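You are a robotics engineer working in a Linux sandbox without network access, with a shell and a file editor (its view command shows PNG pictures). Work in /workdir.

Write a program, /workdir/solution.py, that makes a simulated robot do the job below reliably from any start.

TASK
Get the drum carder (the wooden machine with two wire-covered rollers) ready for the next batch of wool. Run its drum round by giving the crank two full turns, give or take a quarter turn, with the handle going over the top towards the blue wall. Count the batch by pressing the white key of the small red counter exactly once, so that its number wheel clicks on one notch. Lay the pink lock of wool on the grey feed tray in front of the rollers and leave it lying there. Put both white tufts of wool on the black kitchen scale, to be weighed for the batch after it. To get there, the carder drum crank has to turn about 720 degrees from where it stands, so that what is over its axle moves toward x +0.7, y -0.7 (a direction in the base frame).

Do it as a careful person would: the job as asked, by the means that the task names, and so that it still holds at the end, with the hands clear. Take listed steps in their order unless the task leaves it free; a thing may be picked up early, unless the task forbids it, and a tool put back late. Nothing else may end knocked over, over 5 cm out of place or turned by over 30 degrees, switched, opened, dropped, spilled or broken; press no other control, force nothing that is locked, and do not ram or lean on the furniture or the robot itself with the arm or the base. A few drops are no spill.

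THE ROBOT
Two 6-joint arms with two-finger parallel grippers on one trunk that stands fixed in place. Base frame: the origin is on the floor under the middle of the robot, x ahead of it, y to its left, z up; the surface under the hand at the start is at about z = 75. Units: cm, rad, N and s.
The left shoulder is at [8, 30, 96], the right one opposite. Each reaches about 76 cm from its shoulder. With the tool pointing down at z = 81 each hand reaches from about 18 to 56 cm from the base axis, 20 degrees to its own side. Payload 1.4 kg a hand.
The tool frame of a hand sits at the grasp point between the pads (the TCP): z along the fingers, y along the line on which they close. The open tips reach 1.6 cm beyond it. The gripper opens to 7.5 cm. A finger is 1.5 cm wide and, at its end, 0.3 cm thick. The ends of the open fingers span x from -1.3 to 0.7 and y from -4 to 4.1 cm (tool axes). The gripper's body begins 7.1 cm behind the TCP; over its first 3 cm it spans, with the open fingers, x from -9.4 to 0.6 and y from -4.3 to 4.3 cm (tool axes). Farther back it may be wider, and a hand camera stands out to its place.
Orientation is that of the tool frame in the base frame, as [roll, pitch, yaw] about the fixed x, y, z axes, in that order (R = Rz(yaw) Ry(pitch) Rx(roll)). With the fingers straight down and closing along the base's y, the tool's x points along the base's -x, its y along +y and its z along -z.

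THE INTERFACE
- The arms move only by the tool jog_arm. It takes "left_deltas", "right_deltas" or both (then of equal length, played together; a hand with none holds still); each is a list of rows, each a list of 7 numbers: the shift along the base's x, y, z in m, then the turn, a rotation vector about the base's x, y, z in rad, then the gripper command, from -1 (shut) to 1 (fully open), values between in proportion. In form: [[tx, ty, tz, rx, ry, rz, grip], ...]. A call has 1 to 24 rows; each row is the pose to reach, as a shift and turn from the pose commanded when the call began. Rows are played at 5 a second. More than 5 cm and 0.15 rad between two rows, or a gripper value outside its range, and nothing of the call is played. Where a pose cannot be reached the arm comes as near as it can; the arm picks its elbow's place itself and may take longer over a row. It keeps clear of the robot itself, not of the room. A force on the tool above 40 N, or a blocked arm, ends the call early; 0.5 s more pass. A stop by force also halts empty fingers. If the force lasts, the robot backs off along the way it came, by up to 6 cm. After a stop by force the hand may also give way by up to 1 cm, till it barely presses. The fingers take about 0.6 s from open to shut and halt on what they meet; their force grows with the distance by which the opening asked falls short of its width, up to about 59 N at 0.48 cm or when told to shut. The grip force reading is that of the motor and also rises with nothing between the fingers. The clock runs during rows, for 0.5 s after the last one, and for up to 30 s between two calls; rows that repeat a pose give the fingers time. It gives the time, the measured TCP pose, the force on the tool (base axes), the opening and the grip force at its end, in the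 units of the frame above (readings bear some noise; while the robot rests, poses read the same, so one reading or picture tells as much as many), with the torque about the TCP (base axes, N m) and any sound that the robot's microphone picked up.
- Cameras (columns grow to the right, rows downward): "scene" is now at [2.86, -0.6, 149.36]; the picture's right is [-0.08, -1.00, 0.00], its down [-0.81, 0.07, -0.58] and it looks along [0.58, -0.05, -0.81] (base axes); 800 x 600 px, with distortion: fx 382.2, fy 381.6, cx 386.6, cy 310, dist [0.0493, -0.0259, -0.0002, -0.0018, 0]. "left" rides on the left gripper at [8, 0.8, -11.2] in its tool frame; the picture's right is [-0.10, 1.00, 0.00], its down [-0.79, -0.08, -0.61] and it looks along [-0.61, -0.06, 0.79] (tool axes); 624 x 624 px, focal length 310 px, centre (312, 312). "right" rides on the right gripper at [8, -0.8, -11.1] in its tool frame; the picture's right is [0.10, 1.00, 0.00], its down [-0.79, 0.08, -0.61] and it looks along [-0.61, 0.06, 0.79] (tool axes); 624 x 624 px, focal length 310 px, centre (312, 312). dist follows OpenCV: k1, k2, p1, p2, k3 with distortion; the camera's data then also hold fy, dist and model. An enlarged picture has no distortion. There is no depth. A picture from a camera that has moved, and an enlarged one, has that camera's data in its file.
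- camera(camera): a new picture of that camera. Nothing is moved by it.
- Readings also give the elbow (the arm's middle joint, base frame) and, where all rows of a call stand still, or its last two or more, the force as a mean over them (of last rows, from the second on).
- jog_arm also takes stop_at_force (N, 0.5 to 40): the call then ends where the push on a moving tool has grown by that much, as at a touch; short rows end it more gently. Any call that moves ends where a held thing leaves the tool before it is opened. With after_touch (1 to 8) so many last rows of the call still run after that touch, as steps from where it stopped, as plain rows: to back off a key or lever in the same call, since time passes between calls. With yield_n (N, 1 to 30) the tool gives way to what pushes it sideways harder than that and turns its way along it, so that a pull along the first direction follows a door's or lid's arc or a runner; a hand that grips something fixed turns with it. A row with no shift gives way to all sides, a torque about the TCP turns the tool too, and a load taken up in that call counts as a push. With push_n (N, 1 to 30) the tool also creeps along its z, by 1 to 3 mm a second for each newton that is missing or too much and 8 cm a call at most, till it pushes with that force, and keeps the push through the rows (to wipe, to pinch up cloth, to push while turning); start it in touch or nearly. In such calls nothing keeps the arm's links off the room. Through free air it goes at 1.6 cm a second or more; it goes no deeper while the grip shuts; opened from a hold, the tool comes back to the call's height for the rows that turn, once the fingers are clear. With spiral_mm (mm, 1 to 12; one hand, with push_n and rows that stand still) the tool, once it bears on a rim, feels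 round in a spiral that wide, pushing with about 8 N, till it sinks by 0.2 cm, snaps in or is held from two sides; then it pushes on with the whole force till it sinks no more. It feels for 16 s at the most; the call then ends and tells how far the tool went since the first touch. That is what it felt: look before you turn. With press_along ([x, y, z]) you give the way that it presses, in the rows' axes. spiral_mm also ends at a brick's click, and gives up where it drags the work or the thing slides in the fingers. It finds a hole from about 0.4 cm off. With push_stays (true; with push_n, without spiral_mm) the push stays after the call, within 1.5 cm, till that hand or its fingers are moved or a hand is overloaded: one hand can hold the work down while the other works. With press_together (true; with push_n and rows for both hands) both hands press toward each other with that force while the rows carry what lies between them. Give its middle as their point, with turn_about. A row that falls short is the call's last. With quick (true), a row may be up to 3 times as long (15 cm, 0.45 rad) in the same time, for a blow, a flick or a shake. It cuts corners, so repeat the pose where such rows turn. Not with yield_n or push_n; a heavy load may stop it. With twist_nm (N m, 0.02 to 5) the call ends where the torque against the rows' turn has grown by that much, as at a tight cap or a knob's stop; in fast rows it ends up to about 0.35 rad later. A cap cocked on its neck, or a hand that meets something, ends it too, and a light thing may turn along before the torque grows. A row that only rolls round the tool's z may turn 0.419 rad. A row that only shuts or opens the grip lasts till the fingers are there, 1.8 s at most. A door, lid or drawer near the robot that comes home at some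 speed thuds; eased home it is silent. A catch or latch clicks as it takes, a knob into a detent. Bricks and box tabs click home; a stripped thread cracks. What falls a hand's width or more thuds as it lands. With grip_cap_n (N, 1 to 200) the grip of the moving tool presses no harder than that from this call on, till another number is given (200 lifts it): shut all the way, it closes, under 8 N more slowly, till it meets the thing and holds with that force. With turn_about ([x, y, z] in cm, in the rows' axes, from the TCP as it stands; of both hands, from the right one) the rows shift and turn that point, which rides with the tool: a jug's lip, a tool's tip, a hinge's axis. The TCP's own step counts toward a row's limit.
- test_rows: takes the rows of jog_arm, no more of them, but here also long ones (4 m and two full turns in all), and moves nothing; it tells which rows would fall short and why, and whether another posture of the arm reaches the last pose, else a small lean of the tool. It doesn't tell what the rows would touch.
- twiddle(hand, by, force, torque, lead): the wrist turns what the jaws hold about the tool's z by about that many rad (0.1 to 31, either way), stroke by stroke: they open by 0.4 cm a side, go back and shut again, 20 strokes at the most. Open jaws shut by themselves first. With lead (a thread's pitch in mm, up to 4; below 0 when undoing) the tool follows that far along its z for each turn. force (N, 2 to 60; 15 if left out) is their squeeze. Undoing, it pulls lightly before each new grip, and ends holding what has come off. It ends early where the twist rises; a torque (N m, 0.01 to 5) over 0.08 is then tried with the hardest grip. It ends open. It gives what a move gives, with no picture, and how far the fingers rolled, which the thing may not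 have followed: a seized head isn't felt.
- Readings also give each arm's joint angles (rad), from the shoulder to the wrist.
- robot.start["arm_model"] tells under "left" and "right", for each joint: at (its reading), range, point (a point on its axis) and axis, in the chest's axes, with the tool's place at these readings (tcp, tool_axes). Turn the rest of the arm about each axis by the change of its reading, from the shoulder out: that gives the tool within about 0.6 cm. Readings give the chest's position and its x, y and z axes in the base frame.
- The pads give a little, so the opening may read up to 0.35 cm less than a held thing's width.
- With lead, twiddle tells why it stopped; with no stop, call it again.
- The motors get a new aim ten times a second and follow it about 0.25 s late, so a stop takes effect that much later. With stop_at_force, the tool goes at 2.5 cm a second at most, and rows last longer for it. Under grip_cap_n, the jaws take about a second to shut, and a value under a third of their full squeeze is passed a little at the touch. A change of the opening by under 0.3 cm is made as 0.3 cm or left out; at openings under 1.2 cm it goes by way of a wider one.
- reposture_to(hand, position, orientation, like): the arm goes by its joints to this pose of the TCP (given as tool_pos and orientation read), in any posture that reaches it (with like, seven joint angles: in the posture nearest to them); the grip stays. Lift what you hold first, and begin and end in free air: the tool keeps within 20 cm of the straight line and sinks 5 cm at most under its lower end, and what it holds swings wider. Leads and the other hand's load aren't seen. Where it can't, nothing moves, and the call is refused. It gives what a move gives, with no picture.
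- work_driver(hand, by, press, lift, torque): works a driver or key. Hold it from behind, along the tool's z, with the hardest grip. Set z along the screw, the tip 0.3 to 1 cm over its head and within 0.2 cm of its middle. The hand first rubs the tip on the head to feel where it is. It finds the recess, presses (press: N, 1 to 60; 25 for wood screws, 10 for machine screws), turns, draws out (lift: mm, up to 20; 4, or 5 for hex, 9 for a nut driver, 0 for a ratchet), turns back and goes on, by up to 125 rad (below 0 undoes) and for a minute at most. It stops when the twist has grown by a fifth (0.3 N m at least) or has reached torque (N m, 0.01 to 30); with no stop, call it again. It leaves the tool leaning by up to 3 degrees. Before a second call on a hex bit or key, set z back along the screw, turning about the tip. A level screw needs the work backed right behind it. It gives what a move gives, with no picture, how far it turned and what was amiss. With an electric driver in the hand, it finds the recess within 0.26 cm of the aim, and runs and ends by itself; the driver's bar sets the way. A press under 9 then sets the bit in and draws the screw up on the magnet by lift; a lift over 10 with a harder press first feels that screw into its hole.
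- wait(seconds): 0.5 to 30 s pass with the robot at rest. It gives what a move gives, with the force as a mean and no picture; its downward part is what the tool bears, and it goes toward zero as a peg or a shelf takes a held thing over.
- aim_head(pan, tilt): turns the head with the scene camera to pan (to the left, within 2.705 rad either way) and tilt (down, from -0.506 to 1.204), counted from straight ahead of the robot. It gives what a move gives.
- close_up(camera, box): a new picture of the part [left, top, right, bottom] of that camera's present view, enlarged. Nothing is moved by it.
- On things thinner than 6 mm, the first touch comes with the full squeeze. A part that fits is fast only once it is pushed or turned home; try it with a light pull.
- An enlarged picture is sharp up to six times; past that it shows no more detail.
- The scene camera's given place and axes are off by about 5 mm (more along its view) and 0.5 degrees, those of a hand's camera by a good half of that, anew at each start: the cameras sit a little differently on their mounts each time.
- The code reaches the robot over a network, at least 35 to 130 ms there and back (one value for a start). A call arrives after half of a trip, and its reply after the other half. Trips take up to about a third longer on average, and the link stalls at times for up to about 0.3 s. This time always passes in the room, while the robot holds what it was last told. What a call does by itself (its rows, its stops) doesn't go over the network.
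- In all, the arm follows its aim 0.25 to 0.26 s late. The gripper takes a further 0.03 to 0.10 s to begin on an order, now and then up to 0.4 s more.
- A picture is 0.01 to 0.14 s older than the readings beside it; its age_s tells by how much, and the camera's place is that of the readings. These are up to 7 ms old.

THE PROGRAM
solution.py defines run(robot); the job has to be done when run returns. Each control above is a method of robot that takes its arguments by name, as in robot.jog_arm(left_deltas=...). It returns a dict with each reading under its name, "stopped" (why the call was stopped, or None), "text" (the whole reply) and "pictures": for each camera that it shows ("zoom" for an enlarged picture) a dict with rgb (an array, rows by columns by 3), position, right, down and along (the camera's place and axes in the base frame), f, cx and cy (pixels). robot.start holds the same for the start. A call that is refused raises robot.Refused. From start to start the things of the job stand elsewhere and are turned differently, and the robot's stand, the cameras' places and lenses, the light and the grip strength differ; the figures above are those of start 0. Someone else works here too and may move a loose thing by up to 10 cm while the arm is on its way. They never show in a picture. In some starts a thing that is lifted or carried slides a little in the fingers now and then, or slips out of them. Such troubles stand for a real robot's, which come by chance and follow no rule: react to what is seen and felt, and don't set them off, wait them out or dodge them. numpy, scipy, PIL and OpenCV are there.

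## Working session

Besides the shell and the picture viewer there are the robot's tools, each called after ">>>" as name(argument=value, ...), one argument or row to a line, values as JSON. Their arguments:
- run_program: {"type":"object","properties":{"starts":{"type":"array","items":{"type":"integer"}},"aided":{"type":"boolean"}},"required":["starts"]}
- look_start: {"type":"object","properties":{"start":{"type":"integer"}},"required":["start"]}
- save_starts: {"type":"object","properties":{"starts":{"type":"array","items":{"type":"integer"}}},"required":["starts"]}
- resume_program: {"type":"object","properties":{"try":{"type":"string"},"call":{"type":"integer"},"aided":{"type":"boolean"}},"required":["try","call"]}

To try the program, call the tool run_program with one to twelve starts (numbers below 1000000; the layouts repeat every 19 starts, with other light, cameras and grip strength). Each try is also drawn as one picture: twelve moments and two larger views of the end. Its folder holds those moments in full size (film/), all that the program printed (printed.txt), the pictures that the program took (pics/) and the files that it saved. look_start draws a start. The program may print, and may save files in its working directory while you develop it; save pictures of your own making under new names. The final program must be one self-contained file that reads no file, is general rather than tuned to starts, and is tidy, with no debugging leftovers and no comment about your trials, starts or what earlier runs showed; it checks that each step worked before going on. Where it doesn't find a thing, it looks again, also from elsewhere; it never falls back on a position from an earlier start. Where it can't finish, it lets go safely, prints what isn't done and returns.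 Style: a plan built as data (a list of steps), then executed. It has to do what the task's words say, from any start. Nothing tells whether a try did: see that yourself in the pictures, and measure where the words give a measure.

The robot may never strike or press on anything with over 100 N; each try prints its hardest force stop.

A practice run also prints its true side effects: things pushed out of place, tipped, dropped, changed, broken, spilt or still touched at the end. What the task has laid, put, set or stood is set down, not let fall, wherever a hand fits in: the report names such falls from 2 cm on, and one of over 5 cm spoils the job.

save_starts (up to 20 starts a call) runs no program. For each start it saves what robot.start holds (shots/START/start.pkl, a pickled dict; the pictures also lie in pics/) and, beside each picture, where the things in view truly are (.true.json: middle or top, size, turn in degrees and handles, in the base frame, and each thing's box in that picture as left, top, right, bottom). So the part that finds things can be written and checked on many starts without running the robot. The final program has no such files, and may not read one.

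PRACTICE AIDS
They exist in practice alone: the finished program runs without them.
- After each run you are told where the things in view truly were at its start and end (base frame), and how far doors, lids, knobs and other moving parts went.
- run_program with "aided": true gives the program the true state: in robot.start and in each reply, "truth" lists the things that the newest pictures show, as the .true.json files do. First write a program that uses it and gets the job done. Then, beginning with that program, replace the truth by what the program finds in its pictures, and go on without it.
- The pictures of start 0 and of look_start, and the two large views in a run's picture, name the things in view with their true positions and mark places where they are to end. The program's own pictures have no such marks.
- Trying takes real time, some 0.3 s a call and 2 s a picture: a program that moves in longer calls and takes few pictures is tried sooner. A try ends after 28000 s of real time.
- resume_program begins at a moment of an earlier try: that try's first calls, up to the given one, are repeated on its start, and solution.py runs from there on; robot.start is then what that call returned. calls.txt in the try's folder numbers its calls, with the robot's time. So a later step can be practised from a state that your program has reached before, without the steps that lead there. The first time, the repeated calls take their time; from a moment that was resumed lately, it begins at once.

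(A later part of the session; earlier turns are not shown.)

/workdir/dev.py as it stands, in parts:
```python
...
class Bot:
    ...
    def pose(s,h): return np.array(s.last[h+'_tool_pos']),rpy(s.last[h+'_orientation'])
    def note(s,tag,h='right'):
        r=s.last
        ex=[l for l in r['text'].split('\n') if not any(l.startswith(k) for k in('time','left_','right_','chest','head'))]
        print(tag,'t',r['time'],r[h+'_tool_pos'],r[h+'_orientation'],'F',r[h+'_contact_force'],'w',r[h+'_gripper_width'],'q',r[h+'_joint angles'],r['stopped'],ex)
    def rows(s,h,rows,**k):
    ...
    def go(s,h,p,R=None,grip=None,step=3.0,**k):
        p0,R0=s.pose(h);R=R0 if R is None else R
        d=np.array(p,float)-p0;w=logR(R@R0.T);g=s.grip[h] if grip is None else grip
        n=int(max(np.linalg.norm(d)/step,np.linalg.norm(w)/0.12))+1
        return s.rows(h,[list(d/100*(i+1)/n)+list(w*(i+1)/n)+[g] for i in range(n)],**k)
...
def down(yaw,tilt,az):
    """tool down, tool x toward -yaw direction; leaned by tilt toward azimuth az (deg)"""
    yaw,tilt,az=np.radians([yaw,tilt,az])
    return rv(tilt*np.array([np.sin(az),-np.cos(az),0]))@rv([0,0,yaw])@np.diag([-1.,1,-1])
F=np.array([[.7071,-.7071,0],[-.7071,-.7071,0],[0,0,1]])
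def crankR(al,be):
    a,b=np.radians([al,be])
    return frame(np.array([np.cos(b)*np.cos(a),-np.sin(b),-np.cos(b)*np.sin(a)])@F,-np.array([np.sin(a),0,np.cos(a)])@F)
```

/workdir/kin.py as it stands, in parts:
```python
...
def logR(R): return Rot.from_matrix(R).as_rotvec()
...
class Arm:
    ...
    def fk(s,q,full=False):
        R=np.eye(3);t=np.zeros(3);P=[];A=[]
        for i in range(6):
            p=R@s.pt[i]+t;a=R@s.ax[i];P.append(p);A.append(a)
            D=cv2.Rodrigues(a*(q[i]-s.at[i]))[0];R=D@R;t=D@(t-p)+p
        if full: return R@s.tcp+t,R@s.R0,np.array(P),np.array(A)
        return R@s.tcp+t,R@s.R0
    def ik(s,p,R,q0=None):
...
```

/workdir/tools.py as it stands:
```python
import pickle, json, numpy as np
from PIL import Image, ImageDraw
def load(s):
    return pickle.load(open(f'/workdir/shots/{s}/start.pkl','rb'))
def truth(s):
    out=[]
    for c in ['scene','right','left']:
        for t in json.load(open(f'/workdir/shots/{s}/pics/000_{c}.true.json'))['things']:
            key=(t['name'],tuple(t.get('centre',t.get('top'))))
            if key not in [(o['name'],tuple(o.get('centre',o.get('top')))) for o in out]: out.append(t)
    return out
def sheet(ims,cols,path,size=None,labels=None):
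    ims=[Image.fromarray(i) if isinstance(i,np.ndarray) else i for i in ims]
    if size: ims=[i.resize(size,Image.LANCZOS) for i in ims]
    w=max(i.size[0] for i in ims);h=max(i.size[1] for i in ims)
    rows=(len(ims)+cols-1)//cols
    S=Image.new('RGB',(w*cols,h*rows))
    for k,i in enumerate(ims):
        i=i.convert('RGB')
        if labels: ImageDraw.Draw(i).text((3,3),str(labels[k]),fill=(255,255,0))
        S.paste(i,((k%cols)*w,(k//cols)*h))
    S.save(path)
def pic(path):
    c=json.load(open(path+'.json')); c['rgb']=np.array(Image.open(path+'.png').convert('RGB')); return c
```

```bash
cd /workdir; python3 -c "
from tools import *
G=pickle.load(open('runs/006_start0/log.pkl','rb'))
D={g['tag']:g for g in G}
sheet([D[t]['pic']['rgb'] for t in ('at','shut','t0','t1','t2','s0')],3,'tmp/a.png',size=(560,560))
for t in ('shut','t0','t1','t2','t3'): print(D[t]['read']['text'].split('right_tool_pos')[1].split('chest')[0].replace('\n',' | '))
"; cat runs/006_start0/calls.txt | tr '\n' ';'
```

```text
: [68.89, -31.39, 92.67] | right_orientation: [-1.85, 0.211, -1.74] | right_contact_force: [-4.5, -0.3, 1.5] | right_mean force: [-4.56, -0.03, 1.21] | right_ft_torque: [0.03, -0.16, -0.09] | right_gripper_width: 2.0 | right_finger_force: 58.8 | right_joint angles: [0.096, 0.771, 0.0, 1.667, -0.59, 1.77, -1.295] | right_elbow: [26.3, -28.0, 114.9] | right joints allow a turn about the tool's z of: [3.316, -0.698] | 
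: [73.83, -36.14, 87.63] | right_orientation: [-1.826, 0.227, -1.756] | right_contact_force: [-17.3, 2.1, 7.9] | right_ft_torque: [0.36, 0.15, 0.15] | right_gripper_width: 1.96 | right_finger_force: 59.1 | right_joint angles: [0.002, 1.049, 0.0, 1.379, -0.607, 1.695, -1.306] | right_elbow: [30.89, -29.98, 109.09] | right joints allow a turn about the tool's z of: [3.316, -0.698] | 
: [72.57, -34.47, 89.68] | right_orientation: [-1.587, 0.119, -1.707] | right_contact_force: [26.6, -7.4, 6.7] | right_ft_torque: [-1.02, 0.97, -0.27] | right_gripper_width: 2.0 | right_finger_force: 58.9 | right_joint angles: [0.04, 1.087, 0.0, 1.503, -1.004, 1.745, -1.449] | right_elbow: [31.3, -29.0, 108.31] | right joints allow a turn about the tool's z of: [3.316, -0.698] | 
: [66.31, -28.26, 92.02] | right_orientation: [-1.67, 0.134, -1.732] | right_contact_force: [9.9, -0.5, 2.3] | right_ft_torque: [-0.91, 0.26, -0.3] | right_gripper_width: 2.0 | right_finger_force: 58.8 | right_joint angles: [0.187, 0.824, 0.0, 1.836, -0.984, 1.904, -1.401] | right_elbow: [27.0, -26.01, 113.89] | right joints allow a turn about the tool's z of: [3.316, -0.698] | 
: [68.42, -30.8, 92.83] | right_orientation: [-1.851, 0.242, -1.763] | right_contact_force: [-14.9, 3.3, 3.0] | right_ft_torque: [0.41, 0.04, -0.26] | right_gripper_width: 2.0 | right_finger_force: 59.3 | right_joint angles: [0.113, 0.756, 0.0, 1.682, -0.588, 1.798, -1.253] | right_elbow: [26.01, -27.7, 115.2] | right joints allow a turn about the tool's z of: [3.316, -0.698] | 
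1 1.2 s aim_head;2 1.3 s camera;3 3.1 s jog_arm;4 6.1 s jog_arm;5 7.5 s jog_arm;6 8.4 s jog_arm;7 8.6 s camera;8 10.2 s jog_arm;9 11.0 s jog_arm;10 11.1 s camera;11 12.7 s jog_arm;12 12.8 s camera;13 15.8 s jog_arm;14 15.9 s camera;15 16.1 s close_up;16 19.1 s jog_arm;17 19.2 s camera;18 22.2 s jog_arm;19 22.3 s camera;20 25.3 s jog_arm;21 25.4 s camera;22 28.5 s jog_arm;23 28.6 s camera;24 31.6 s jog_arm;25 31.7 s camera;26 34.7 s jog_arm;27 34.8 s camera;28 37.8 s jog_arm;29 38.0 s camera;30 39.8 s jog_arm;31 41.4 s jog_arm;
```

View /workdir/tmp/a.png

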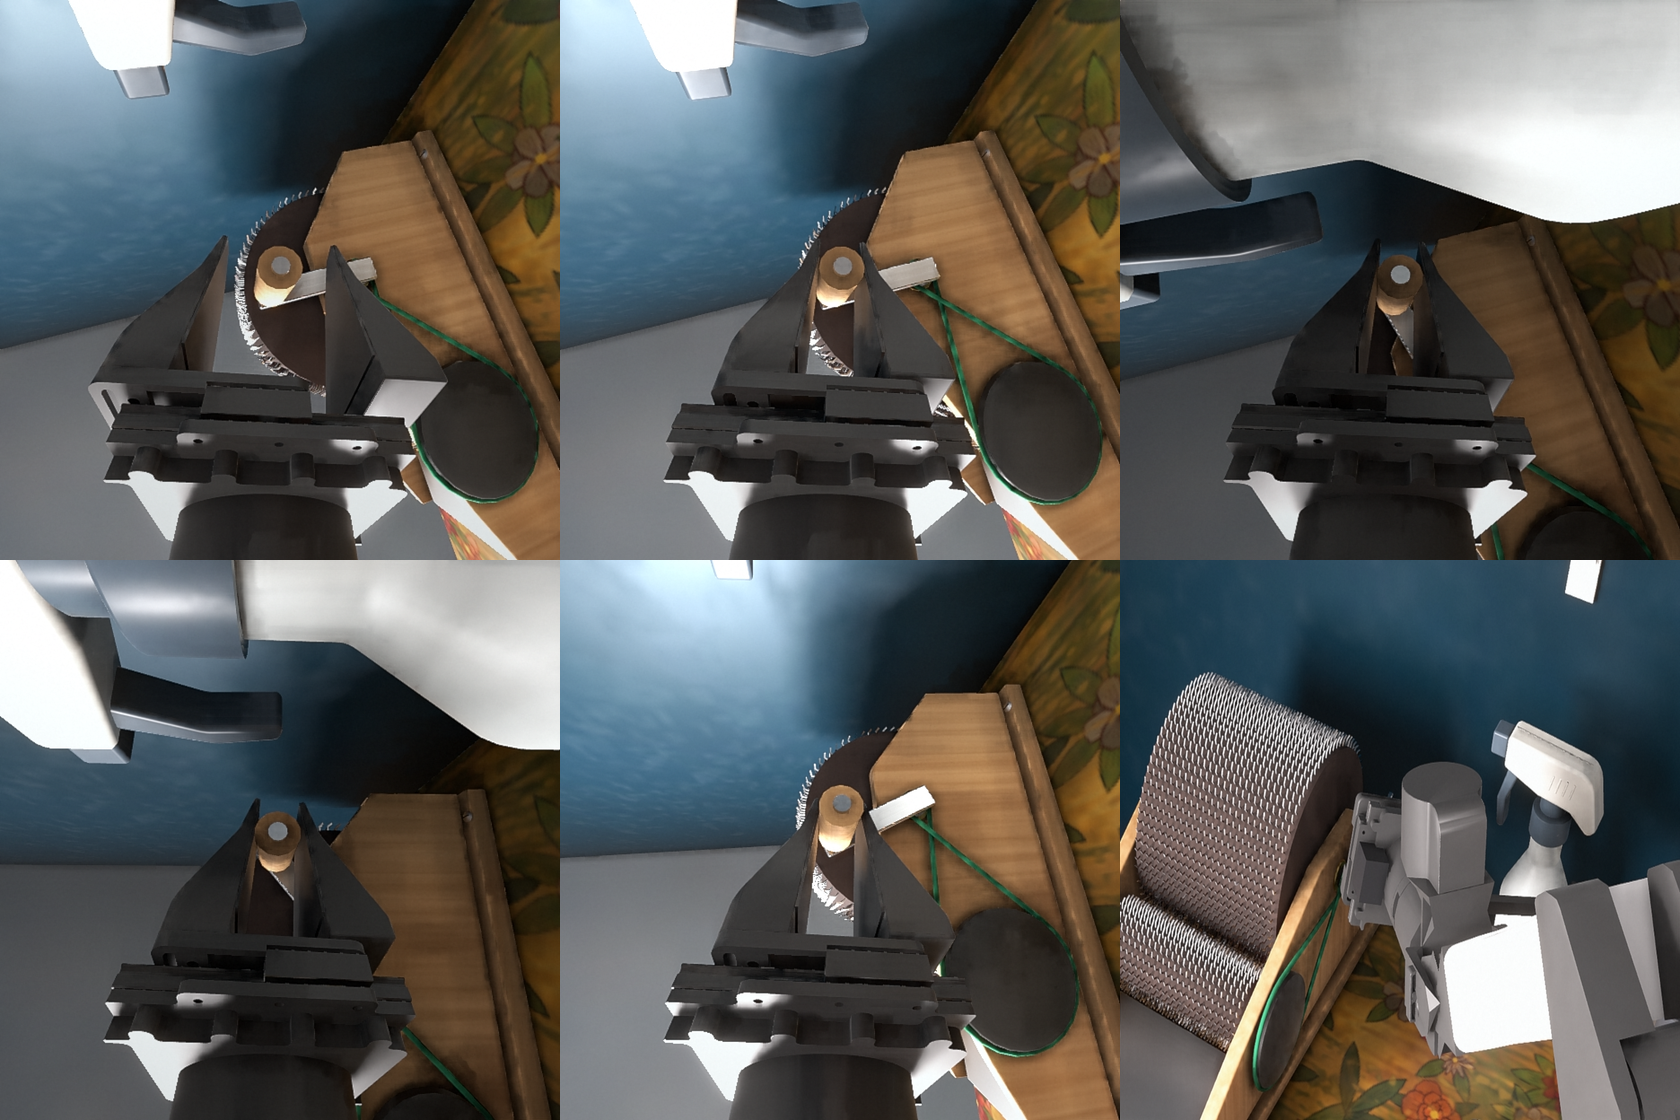

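```bash
cd /workdir; cat > m5.py <<'E'
from tools import *; from kin import *; from dev import *
G=pickle.load(open('runs/006_start0/log.pkl','rb'));D={g['tag']:g['read'] for g in G}
A=Arm(load(0),'right');idx=A.idx
r0=D['shut'];q0=np.array(r0['right_joint angles'])[idx];p0,R0=A.fk(q0)
print(p0,r0['right_tool_pos'])
for k in range(-1,8):
    r=D['t%d'%k] if k>=0 else r0;th=(k+1)*np.pi/2
    qc,_=A.ik(p0+np.array([np.sin(th),0,np.cos(th)-1])*6.7@F,R0,q0)
    q=np.array(r['right_joint angles'])[idx];x,R,P,Ax=A.fk(q,True)
    tau=np.cross(Ax,(x-P)/100)@r['right_contact_force']+Ax@r['right_ft_torque']
    print(k,'dq',(q-qc).round(3),'tau',tau,'kp',(tau/(q-qc+1e-9)).round(0))
E
python3 m5.py
```

```text
[ 68.89 -31.43  92.74] [68.89, -31.39, 92.67]
-1 dq [0. 0. 0. 0. 0. 0.] tau [-0.34 -0.92  0.21 -0.15  0.42  0.05] kp [-3.43e+08 -9.23e+08  2.07e+08 -1.54e+08  4.16e+08  5.13e+07]
0 dq [ 0.01 -0.02 -0.01  0.01  0.02  0.02] tau [ 0.51 -3.61  0.47 -0.43  0.6   0.15] kp [109. 149. -88. -64.  30.   9.]
1 dq [-0.06 -0.05 -0.11 -0.1  -0.03 -0.15] tau [-3.99 -4.96 -6.62 -0.76 -0.28 -1.47] kp [ 71. 100.  59.   8.  11.  10.]
2 dq [-0.03 -0.02 -0.06 -0.11  0.02 -0.14] tau [-0.77 -1.28 -2.57 -0.36 -0.17 -1.04] kp [29. 78. 44.  3. -8.  7.]
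3 dq [ 0.02 -0.01  0.01  0.    0.03  0.04] tau [ 1.68 -1.35  1.96  0.44  0.53  0.52] kp [ 99.  90. 131. 221.  19.  12.]
4 dq [ 0.01 -0.03 -0.01  0.02  0.03  0.02] tau [ 0.68 -3.5   0.15 -0.47  0.43  0.16] kp [119. 124. -28. -28.  16.   7.]
5 dq [-0.06 -0.05 -0.11 -0.1  -0.03 -0.15] tau [-4.02 -4.72 -6.4  -0.68 -0.36 -1.49] kp [69. 93. 58.  7. 11. 10.]
6 dq [-0.03 -0.01 -0.06 -0.11  0.03 -0.14] tau [-1.11 -2.92 -3.03 -0.83 -0.02 -1.29] kp [ 43. 203.  48.   8.  -1.   9.]
7 dq [ 0.01 -0.01  0.01  0.01  0.03  0.04] tau [ 1.29 -1.85  1.26  0.1   0.57  0.46] kp [ 92. 231. 251.  21.  20.  12.]
```

```bash
cd /workdir; cat > solution.py <<'E'
import sys
sys.path.insert(0,'/workdir')
from dev import *
KP=np.array([80,80,80,10,10,10.])
def run(robot):
    b=Bot(robot);h='right';A=Arm(robot.start,h)
    O=np.array([79.5,-20.2,0]);R=crankR(20,37)
    H=np.array([0,15,92.5])@F+O;p=H+R[:,0]*.5
    b.go(h,[40,-26,100],down(0,40,0),.4)
    b.go(h,p-14*R[:,2],R,.4)
    for i in range(2): b.go(h,p-5*R[:,2],R,.4)
    for i in range(2): b.go(h,p,R,.4,step=1)
    b.rows(h,[[0,0,0,0,0,0,-1]]*4);b.note('shut')
    def crank():
        return [round(t['now'],1) for t in robot.camera(camera='right').get('truth',[]) if 'crank' in t['name']]
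    p0,R0=b.pose(h);q=np.array(b.last['right_joint angles'])[A.idx];pc,Rc=p0,R0
    C=p0-[0,0,6.7]
    def cmd(th,f):
        nonlocal q
        P=C+np.array([np.sin(th),0,np.cos(th)])*6.7@F;t=np.array([np.cos(th),0,-np.sin(th)])@F
        q,_=A.ik(P,R0,q);x,_,J,Ax=A.fk(q,True)
        return A.fk(q+np.cross(Ax,(x-J)/100)@(f*t)/KP)
    th=0
    for k in range(16):
        f=4 if k<8 else 6
        a=th+np.arange(1,7)*np.pi/24;rows=[]
        for i,x in enumerate(a):
            P,Q=cmd(x,f*min(1,(i+1)/4) if k==0 else f);rows.append(list((P-pc)/100)+list(logR(Q@Rc.T))+[-1])
        b.rows(h,rows);th=a[-1];pc,Rc=P,Q
        d=(b.pose(h)[0]-C)@F.T
        print(int(round(np.degrees(th))),crank(),'ang %.0f r %.2f w %.2f'%(np.degrees(np.arctan2(d[0],d[2])),np.hypot(d[0],d[2]),d[1]),'F',(np.array(b.last['right_contact_force'])@F.T).round(),b.last['right_gripper_width'],b.last['stopped'],np.degrees(logR(b.pose(h)[1]@R0.T)@F.T).round(1))
        if b.last['stopped']: break
    b.rows(h,[list((p0-pc)/100*(i+1)/4)+list(logR(R0@Rc.T)*(i+1)/4)+[-1] for i in range(4)])
    b.rows(h,[[0,0,0,0,0,0,.4]]*4)
    b.go(h,p-14*R[:,2],R,.4)
E
```

```text
(no output)
```

>>> run_program(
  starts=[0],
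  aided=true,
)

```text
start 0: the program ran to its end; ended at 24 s after 18 calls; force stops 1, the hardest at 57 N; side effects: none; picture: runs/007_start0/film.png
truly, at the start (base frame, cm): carder drum crank middle [79.5, -20.2, 85.8], turned to 0.0 degrees (shut 0.0, open 360.0); counter key middle [29.8, -15.4, 80.7], slid to -0.0 (shut 0.0, open 0.5); lock of wool middle [36.8, 12.2, 76.0], turned 37.0 degrees; feed tray of the carder top [63.8, -4.4, 78.0], turned -135.0 degrees; lock of wool middle [40.3, 6.4, 76.0], turned -135.0 degrees; kitchen scale pan top [45.1, -33.8, 76.8], turned -135.0 degrees; wisp of wool middle [39.1, -8.1, 76.1], turned -14.0 degrees; number wheel middle [31.1, -13.6, 77.7], turned to -0.0 degrees (shut 0.0, open 360.0); row counter middle [31.1, -14.1, 77.5], turned -135.0 degrees; kitchen scale tare button middle [33.9, -30.3, 76.9], slid to -0.0 (shut 0.0, open 0.2); sponge middle [29.0, -2.1, 76.6]; kitchen scale middle [43.8, -32.5, 75.9], turned -135.0 degrees; sanding block middle [48.8, 17.7, 76.5], turned -45.0 degrees; index card middle [23.7, -42.1, 75.0], turned -135.0 degrees; wire drum brush middle [47.0, 3.2, 76.1], turned -135.0 degrees; ink pad middle [34.6, -51.6, 75.8], turned -135.0 degrees
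truly, at the end (base frame, cm): carder drum crank middle [79.5, -20.3, 85.8], turned to 55.0 degrees (shut 0.0, open 360.0); counter key middle [29.8, -15.4, 80.7], slid to -0.0 (shut 0.0, open 0.5); lock of wool middle [36.8, 12.2, 76.0], turned 37.0 degrees; feed tray of the carder top [63.8, -4.4, 78.0], turned -135.0 degrees; lock of wool middle [40.3, 6.4, 76.0], turned -135.0 degrees; kitchen scale pan top [45.1, -33.8, 76.8], turned -135.0 degrees; wisp of wool middle [39.1, -8.1, 76.1], turned -14.0 degrees; mister trigger middle [69.9, -40.4, 92.6], turned to -0.0 degrees (shut 0.0, open 20.0); water mister middle [67.8, -42.5, 86.0], turned -135.0 degrees; kitchen scale middle [43.8, -32.5, 75.9], turned -135.0 degrees; carder feed roller middle [70.8, -12.5, 81.6], turned to 11.0 degrees (shut 0.0, open 360.0); dye beaker middle [57.3, -53.0, 79.7], turned -135.0 degrees; kitchen scale tare button middle [33.9, -30.3, 76.9], slid to -0.0 (shut 0.0, open 0.2); row counter middle [31.1, -14.1, 77.5], turned -135.0 degrees; number wheel middle [31.1, -13.6, 77.7], turned to -0.0 degrees (shut 0.0, open 360.0); sanding block middle [48.8, 17.7, 76.5], turned -45.0 degrees
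truly, parts that move: carder drum crank turns from 0 (shut) to 360 (open) degrees: 0 at the start, 0 to 94.2 on the way, 55 at the end; counter key slides from 0 (shut) to 5 (open) mm: -0 at the start, -0 to -0 on the way, -0 at the end; number wheel turns from 0 (shut) to 360 (open) degrees: -0 at the start, -0 to -0 on the way, -0 at the end; kitchen scale tare button slides from 0 (shut) to 2 (open) mm: -0 at the start, -0 to -0 on the way, -0 at the end; carder feed roller turns from 0 (shut) to 360 (open) degrees: 0 at the start, 0 to 18.8 on the way, 11 at the end; mister trigger turns from 0 (shut) to 20 (open) degrees: -0 at the start, -0 to -0 on the way, -0 at the end
shut t 11.2 [69.02, -31.43, 92.62] [-1.847, 0.208, -1.738] F [-2.7, -0.4, 1.3] w 1.98 q [0.096, 0.777, 0.0, 1.663, -0.593, 1.768, -1.299] None ["right joints allow a turn about the tool's z of: [3.316, -0.698]"]
45 [39.4] ang 44 r 6.76 w 0.11 F [-11.   8.   7.] 1.93 None [ 1.1 -1.5 -1. ]
90 [75.8] ang 80 r 6.88 w -0.04 F [-8.  7. 10.] 1.93 None [ 1.2 -0.2 -1. ]
135 [94.2] ang 98 r 6.62 w -0.49 F [ 9. -1.  8.] 1.96 None [ 2.9  4.  -0.6]
180 [92.6] ang 92 r 6.71 w -0.35 F [ 1.  0. -0.] 1.96 stopped in row 5 (right hand): the force on the tool passed its limit at 57 N (the readings are from after the stop); the commanded pose is now the measured one [3.1 7.1 0.7]
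```

```bash
cd /workdir; python3 - <<'E'
s=open('solution.py').read()
a=s.index("    th=0\n");e=s.index("    b.rows(h,[list((p0-pc)")
s=s[:a]+'''    th=0;f=8;now=0
    for k in range(26):
        a=np.linspace(th,min(now+np.pi/6,4*np.pi),5)[1:];rows=[]
        for i,x in enumerate(a):
            P,Q=cmd(x,f*min(1,(i+1)/4) if k==0 else f);rows.append(list((P-pc)/100)+list(logR(Q@Rc.T))+[-1])
        b.rows(h,rows);th=a[-1];pc,Rc=P,Q
        d=(b.pose(h)[0]-C)@F.T
        now=th+(np.arctan2(d[0],d[2])-th+np.pi)%(2*np.pi)-np.pi
        Fc=np.array(b.last['right_contact_force'])@F.T
        print(int(round(np.degrees(th))),'f',round(f,1),crank(),'lag %.0f r %.2f w %.2f'%(np.degrees(th-now),np.hypot(d[0],d[2]),d[1]),'Ft %.0f'%(Fc[0]*np.cos(now)-Fc[2]*np.sin(now)),Fc.round(),b.last['stopped'],np.degrees(logR(b.pose(h)[1]@R0.T)@F.T).round())
        f=np.clip(f+np.degrees(th-now)*.08,2,16)
        if b.last['stopped'] or now>4*np.pi-.1: break
'''+s[e:]
open('solution.py','w').write(s)
E
```

```text
(no output)
```

>>> run_program(
  starts=[0],
  aided=true,
)

```text
start 0: the program ran to its end; ended at 22 s after 16 calls; force stops 1, the hardest at 40 N; side effects: none; picture: runs/008_start0/film.png
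truly, at the start (base frame, cm): carder drum crank middle [79.5, -20.2, 85.8], turned to 0.0 degrees (shut 0.0, open 360.0); counter key middle [29.8, -15.4, 80.7], slid to -0.0 (shut 0.0, open 0.5); lock of wool middle [36.8, 12.2, 76.0], turned 37.0 degrees; feed tray of the carder top [63.8, -4.4, 78.0], turned -135.0 degrees; lock of wool middle [40.3, 6.4, 76.0], turned -135.0 degrees; kitchen scale pan top [45.1, -33.8, 76.8], turned -135.0 degrees; wisp of wool middle [39.1, -8.1, 76.1], turned -14.0 degrees; number wheel middle [31.1, -13.6, 77.7], turned to -0.0 degrees (shut 0.0, open 360.0); row counter middle [31.1, -14.1, 77.5], turned -135.0 degrees; kitchen scale tare button middle [33.9, -30.3, 76.9], slid to -0.0 (shut 0.0, open 0.2); sponge middle [29.0, -2.1, 76.6]; kitchen scale middle [43.8, -32.5, 75.9], turned -135.0 degrees; sanding block middle [48.8, 17.7, 76.5], turned -45.0 degrees; index card middle [23.7, -42.1, 75.0], turned -135.0 degrees; wire drum brush middle [47.0, 3.2, 76.1], turned -135.0 degrees; ink pad middle [34.6, -51.6, 75.8], turned -135.0 degrees
truly, at the end (base frame, cm): carder drum crank middle [79.5, -20.3, 85.8], turned to 75.5 degrees (shut 0.0, open 360.0); counter key middle [29.8, -15.4, 80.7], slid to -0.0 (shut 0.0, open 0.5); lock of wool middle [36.8, 12.2, 76.0], turned 37.0 degrees; feed tray of the carder top [63.8, -4.4, 78.0], turned -135.0 degrees; lock of wool middle [40.3, 6.4, 76.0], turned -135.0 degrees; kitchen scale pan top [45.1, -33.8, 76.8], turned -135.0 degrees; wisp of wool middle [39.1, -8.1, 76.1], turned -14.0 degrees; mister trigger middle [69.9, -40.4, 92.6], turned to -0.0 degrees (shut 0.0, open 20.0); water mister middle [67.8, -42.5, 86.0], turned -135.0 degrees; kitchen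 scale middle [43.8, -32.5, 75.9], turned -135.0 degrees; carder feed roller middle [70.8, -12.5, 81.6], turned to 15.1 degrees (shut 0.0, open 360.0); dye beaker middle [57.3, -53.0, 79.7], turned -135.0 degrees; kitchen scale tare button middle [33.9, -30.3, 76.9], slid to -0.0 (shut 0.0, open 0.2); row counter middle [31.1, -14.1, 77.5], turned -135.0 degrees; number wheel middle [31.1, -13.6, 77.7], turned to -0.0 degrees (shut 0.0, open 360.0); sanding block middle [48.8, 17.7, 76.5], turned -45.0 degrees
truly, parts that move: carder drum crank turns from 0 (shut) to 360 (open) degrees: 0 at the start, 0 to 97 on the way, 75.5 at the end; counter key slides from 0 (shut) to 5 (open) mm: -0 at the start, -0 to -0 on the way, -0 at the end; number wheel turns from 0 (shut) to 360 (open) degrees: -0 at the start, -0 to -0 on the way, -0 at the end; kitchen scale tare button slides from 0 (shut) to 2 (open) mm: -0 at the start, -0 to -0 on the way, -0 at the end; carder feed roller turns from 0 (shut) to 360 (open) degrees: 0 at the start, 0 to 19.4 on the way, 15.1 at the end; mister trigger turns from 0 (shut) to 20 (open) degrees: -0 at the start, -0 to -0 on the way, -0 at the end
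shut t 11.2 [69.02, -31.43, 92.62] [-1.847, 0.208, -1.738] F [-2.7, -0.4, 1.3] w 1.98 q [0.096, 0.777, 0.0, 1.663, -0.593, 1.768, -1.299] None ["right joints allow a turn about the tool's z of: [3.316, -0.698]"]
30 f 8 [27.6] lag -2 r 6.69 w 0.25 Ft -15 [-13.   7.   7.] None [ 1. -1. -1.]
62 f 7.9 [58.4] lag -2 r 6.79 w 0.17 Ft -13 [-9.  5. 10.] None [ 1. -2. -1.]
94 f 7.7 [97.0] lag -4 r 6.89 w -0.13 Ft -2 [-1.  1.  2.] stopped in row 4 (right hand): the arm was blocked (hand on something outside); the commanded pose is now the measured one [ 1. -2. -1.]
```

```bash
cd /workdir; cp solution.py crank_test.py; cat > solution.py <<'E'
import sys
sys.path.insert(0,'/workdir')
from dev import *
def run(robot):
    b=Bot(robot);h='right';A=Arm(robot.start,h)
    O=np.array([79.5,-20.2,0]);R=crankR(20,37)
    pt=lambda th,r=7.1:np.array([r*np.sin(th),15.2,85.8+r*np.cos(th)])@F+O+R[:,0]*.5
    b.go(h,[40,-26,100],down(0,40,0),-.44)
    b.go(h,pt(0)-14*R[:,2]+[0,0,5],R)
    b.go(h,pt(0)+[0,0,5],R);b.go(h,pt(.9)+[0,0,5],R)
    def show(t):
        tr={x['name']:x for x in robot.camera(camera='right').get('truth',[])}
        print(t,(b.pose(h)[0]-R[:,0]*.5-O)@F.T,(np.array(b.last['right_contact_force'])@F.T).round(),b.last['stopped'],[(tr[n]['centre'],tr[n].get('tilt')) for n in tr if n=='water mister'])
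    for d in range(60,131,14):
        b.go(h,pt(np.radians(d)),R);show(d)
    b.go(h,pt(np.radians(110)),R)
    for k in range(6):
        b.rows(h,[list(F[0]*.005)+[0,0,0,-.44]]);show('push')
    b.go(h,pt(np.radians(110)),R)
E
```

```text
(no output)
```

>>> run_program(
  starts=[0],
  aided=true,
)

```text
start 0: the program ran to its end; ended at 24 s after 30 calls; force stops 0; side effects: none; picture: runs/009_start0/film.png
truly, at the start (base frame, cm): carder drum crank middle [79.5, -20.2, 85.8], turned to 0.0 degrees (shut 0.0, open 360.0); counter key middle [29.8, -15.4, 80.7], slid to -0.0 (shut 0.0, open 0.5); lock of wool middle [36.8, 12.2, 76.0], turned 37.0 degrees; feed tray of the carder top [63.8, -4.4, 78.0], turned -135.0 degrees; lock of wool middle [40.3, 6.4, 76.0], turned -135.0 degrees; kitchen scale pan top [45.1, -33.8, 76.8], turned -135.0 degrees; wisp of wool middle [39.1, -8.1, 76.1], turned -14.0 degrees; number wheel middle [31.1, -13.6, 77.7], turned to -0.0 degrees (shut 0.0, open 360.0); row counter middle [31.1, -14.1, 77.5], turned -135.0 degrees; kitchen scale tare button middle [33.9, -30.3, 76.9], slid to -0.0 (shut 0.0, open 0.2); sponge middle [29.0, -2.1, 76.6]; kitchen scale middle [43.8, -32.5, 75.9], turned -135.0 degrees; sanding block middle [48.8, 17.7, 76.5], turned -45.0 degrees; index card middle [23.7, -42.1, 75.0], turned -135.0 degrees; wire drum brush middle [47.0, 3.2, 76.1], turned -135.0 degrees; ink pad middle [34.6, -51.6, 75.8], turned -135.0 degrees
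truly, at the end (base frame, cm): carder drum crank middle [79.5, -20.2, 85.8], turned to 164.6 degrees (shut 0.0, open 360.0); counter key middle [29.8, -15.4, 80.7], slid to -0.0 (shut 0.0, open 0.5); lock of wool middle [36.8, 12.2, 76.0], turned 37.0 degrees; feed tray of the carder top [63.8, -4.4, 78.0], turned -135.0 degrees; lock of wool middle [40.3, 6.4, 76.0], turned -135.0 degrees; kitchen scale pan top [45.1, -33.8, 76.8], turned -135.0 degrees; wisp of wool middle [39.1, -8.1, 76.1], turned -14.0 degrees; water mister middle [68.6, -43.0, 86.0], turned -150.0 degrees; mister trigger middle [71.1, -41.5, 92.6], turned to -0.0 degrees (shut 0.0, open 20.0); carder feed roller middle [70.8, -12.5, 81.6], turned to 32.9 degrees (shut 0.0, open 360.0); kitchen scale middle [43.8, -32.5, 75.9], turned -135.0 degrees; sanding block middle [48.8, 17.7, 76.5], turned -45.0 degrees; measuring jug middle [45.3, -62.2, 82.2], turned -115.0 degrees; kitchen scale tare button middle [33.9, -30.3, 76.9], slid to -0.0 (shut 0.0, open 0.2); sponge middle [29.0, -2.1, 76.6]; ink pad middle [34.6, -51.6, 75.8], turned -135.0 degrees
truly, parts that move: carder drum crank turns from 0 (shut) to 360 (open) degrees: 0 at the start, 0 to 164.6 on the way, 164.6 at the end; counter key slides from 0 (shut) to 5 (open) mm: -0 at the start, -0 to -0 on the way, -0 at the end; number wheel turns from 0 (shut) to 360 (open) degrees: -0 at the start, -0 to -0 on the way, -0 at the end; kitchen scale tare button slides from 0 (shut) to 2 (open) mm: -0 at the start, -0 to -0 on the way, -0 at the end; carder feed roller turns from 0 (shut) to 360 (open) degrees: 0 at the start, 0 to 32.9 on the way, 32.9 at the end; mister trigger turns from 0 (shut) to 20 (open) degrees: -0 at the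 start, -0 to -0 on the way, -0 at the end
60 [ 7.65 15.27 94.85] [-6.  9.  7.] None [([67.8, -42.5, 86.0], 0)]
74 [ 9.55 15.42 94.54] [ 0.  0. -0.] stopped in row 3 (right hand): the arm was blocked (hand on something outside); the commanded pose is now the measured one [([68.1, -42.7, 86.0], 0)]
88 [ 9.38 15.42 93.76] [ 2. -0.  9.] None [([68.2, -42.8, 86.1], 0)]
102 [ 8.84 15.58 83.04] [-2.  1. -0.] stopped in row 4 (right hand): the arm was blocked (hand on something outside); the commanded pose is now the measured one [([68.6, -43.0, 86.0], 0)]
116 [ 6.76 15.58 82.03] [ 6. -5. -6.] None [([68.6, -43.0, 86.0], 0)]
130 [ 5.78 15.16 82.07] [ 5. -4. -2.] None [([68.6, -43.0, 86.0], 0)]
push [ 6.3  14.9  82.66] [-1.  1. -1.] None [([68.6, -43.0, 86.0], 0)]
push [ 6.8  14.63 83.45] [-4.  2.  1.] None [([68.6, -43.0, 86.0], 0)]
push [ 7.4  14.54 84.18] [-3.  3.  2.] None [([68.6, -43.0, 86.0], 0)]
push [ 7.98 14.61 84.22] [-10.   7.   5.] None [([68.6, -43.0, 86.0], 0)]
push [ 8.37 14.58 84.21] [-5.  4.  3.] None [([68.6, -43.0, 86.0], 0)]
push [ 8.66 14.44 84.18] [-10.  10.   4.] None [([68.6, -43.0, 86.0], 0)]
```

```bash
cd /workdir; python3 - <<'E'
s=open('crank_test.py').read()
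s=s.replace("        return A.fk(q+np.cross(Ax,(x-J)/100)@(f*t)/KP)\n","""        Jv=np.cross(Ax,(x-J)/100)/KP[:,None];Jw=Ax/KP[:,None]
        N=np.c_[Jv@np.cross(t,F[1])*6,Jv@F[1]*6,Jw@np.cross(R0[:,1],F[1])*1.0]
        d=Jv@(f*t);n=np.linalg.solve(N.T@N+.08**2*np.eye(3),-N.T@d);d=d+N@n
        info[:]=[d,n*[6,6,1]]
        return A.fk(q+d)
""").replace("    def cmd(","    info=[]\n    def cmd(").replace("th=0;f=8;","th=0;f=7;").replace("range(26)","range(30)")
s=s.replace("'Ft %.0f'%(Fc[0]*np.cos(now)-Fc[2]*np.sin(now)),Fc.round(),","info[0],info[1].round(1),").replace("b.last['stopped'],np.deg","b.last['stopped'] or '',np.deg")
open('solution.py','w').write(s);open('crank_test.py','w').write(s)
E
```

```text
(no output)
```

>>> run_program(
  starts=[0],
  aided=true,
)

```text
start 0: the program ran to its end; ended at 27 s after 24 calls; force stops 2, the hardest at 46 N; side effects: none; picture: runs/010_start0/film.png
truly, at the start (base frame, cm): carder drum crank middle [79.5, -20.2, 85.8], turned to 0.0 degrees (shut 0.0, open 360.0); counter key middle [29.8, -15.4, 80.7], slid to -0.0 (shut 0.0, open 0.5); lock of wool middle [36.8, 12.2, 76.0], turned 37.0 degrees; feed tray of the carder top [63.8, -4.4, 78.0], turned -135.0 degrees; lock of wool middle [40.3, 6.4, 76.0], turned -135.0 degrees; kitchen scale pan top [45.1, -33.8, 76.8], turned -135.0 degrees; wisp of wool middle [39.1, -8.1, 76.1], turned -14.0 degrees; number wheel middle [31.1, -13.6, 77.7], turned to -0.0 degrees (shut 0.0, open 360.0); row counter middle [31.1, -14.1, 77.5], turned -135.0 degrees; kitchen scale tare button middle [33.9, -30.3, 76.9], slid to -0.0 (shut 0.0, open 0.2); sponge middle [29.0, -2.1, 76.6]; kitchen scale middle [43.8, -32.5, 75.9], turned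 -135.0 degrees; sanding block middle [48.8, 17.7, 76.5], turned -45.0 degrees; index card middle [23.7, -42.1, 75.0], turned -135.0 degrees; wire drum brush middle [47.0, 3.2, 76.1], turned -135.0 degrees; ink pad middle [34.6, -51.6, 75.8], turned -135.0 degrees
truly, at the end (base frame, cm): carder drum crank middle [79.5, -20.3, 85.8], turned to 117.6 degrees (shut 0.0, open 360.0); counter key middle [29.8, -15.4, 80.7], slid to -0.0 (shut 0.0, open 0.5); lock of wool middle [36.8, 12.2, 76.0], turned 37.0 degrees; feed tray of the carder top [63.8, -4.4, 78.0], turned -135.0 degrees; lock of wool middle [40.3, 6.4, 76.0], turned -135.0 degrees; kitchen scale pan top [45.1, -33.8, 76.8], turned -135.0 degrees; wisp of wool middle [39.1, -8.1, 76.1], turned -14.0 degrees; mister trigger middle [69.9, -40.4, 92.6], turned to -0.0 degrees (shut 0.0, open 20.0); water mister middle [67.8, -42.5, 86.0], turned -135.0 degrees; kitchen scale middle [43.8, -32.5, 75.9], turned -135.0 degrees; carder feed roller middle [70.8, -12.5, 81.6], turned to 23.5 degrees (shut 0.0, open 360.0); dye beaker middle [57.3, -53.0, 79.7], turned -135.0 degrees; kitchen scale tare button middle [33.9, -30.3, 76.9], slid to -0.0 (shut 0.0, open 0.2); row counter middle [31.1, -14.1, 77.5], turned -135.0 degrees; number wheel middle [31.1, -13.6, 77.7], turned to -0.0 degrees (shut 0.0, open 360.0); sanding block middle [48.8, 17.7, 76.5], turned -45.0 degrees
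truly, parts that move: carder drum crank turns from 0 (shut) to 360 (open) degrees: 0 at the start, 0 to 117.7 on the way, 117.6 at the end; counter key slides from 0 (shut) to 5 (open) mm: -0 at the start, -0 to -0 on the way, -0 at the end; number wheel turns from 0 (shut) to 360 (open) degrees: -0 at the start, -0 to -0 on the way, -0 at the end; kitchen scale tare button slides from 0 (shut) to 2 (open) mm: -0 at the start, -0 to -0 on the way, -0 at the end; carder feed roller turns from 0 (shut) to 360 (open) degrees: 0 at the start, 0 to 23.5 on the way, 23.5 at the end; mister trigger turns from 0 (shut) to 20 (open) degrees: -0 at the start, -0 to -0 on the way, -0 at the end
shut t 11.2 [68.97, -31.41, 92.64] [-1.848, 0.211, -1.738] F [-3.0, -0.3, 1.3] w 2.0 q [0.096, 0.773, 0.0, 1.665, -0.592, 1.766, -1.297] None ["right joints allow a turn about the tool's z of: [3.316, -0.698]"]
30 f 7 [26.2] lag -1 r 6.71 w 0.13 [-0.02  0.02 -0.    0.01  0.01  0.  ] [-1.1 -2.1 -0. ]  [ 1. -1. -1.]
61 f 6.9 [55.1] lag 1 r 6.93 w 0.06 [-0.02  0.03  0.    0.04  0.01  0.02] [-3.7 -2.5 -0.2]  [ 2. -1. -1.]
89 f 7.0 [88.1] lag -3 r 7.05 w -0.06 [-0.01  0.05  0.02  0.09 -0.01  0.06] [-4.1 -2.5 -0.4]  [ 2. -2. -1.]
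122 f 6.8 [99.7] lag 18 r 6.70 w -0.55 [ 0.03  0.04  0.03  0.1  -0.04  0.06] [ 3.4  0.7 -0.4]  [3. 0. 0.]
134 f 8.3 [100.3] lag 30 r 6.52 w -0.62 [ 0.04  0.03  0.03  0.08 -0.04  0.05] [ 5.3  1.8 -0.4]  [4. 3. 1.]
134 f 10.6 [100.7] lag 29 r 6.49 w -0.69 [ 0.05  0.04  0.04  0.1  -0.05  0.07] [ 6.8  2.3 -0.5]  [3. 3. 1.]
135 f 13.0 [117.3] lag 18 r 6.72 w -0.40 [ 0.06  0.04  0.05  0.12 -0.06  0.08] [ 8.4  2.9 -0.6] stopped in row 3 (right hand): the force on the tool passed its limit at 40 N (the readings are from after the stop); the commanded pose is now the measured one [ 3. -0.  1.]
```

```bash
cd /workdir; ls runs/010_start0/pics | grep png | tr '\n' ' '; python3 -c "
from tools import *
R='runs/010_start0/pics/'
import glob
fs=sorted(glob.glob(R+'*right.png'))[2:]
ims=[Image.fromarray((255*(np.array(Image.open(f))[200:560,150:560]/255)**.55).astype(np.uint8)) for f in fs]
sheet(ims,3,'tmp/a.png',size=(600,527),labels=[f[-13:] for f in fs])"
```

```text
000_left.png 000_right.png 000_scene.png 011_right.png 013_right.png 015_right.png 018_right.png 020_right.png 022_right.png 024_right.png 
```

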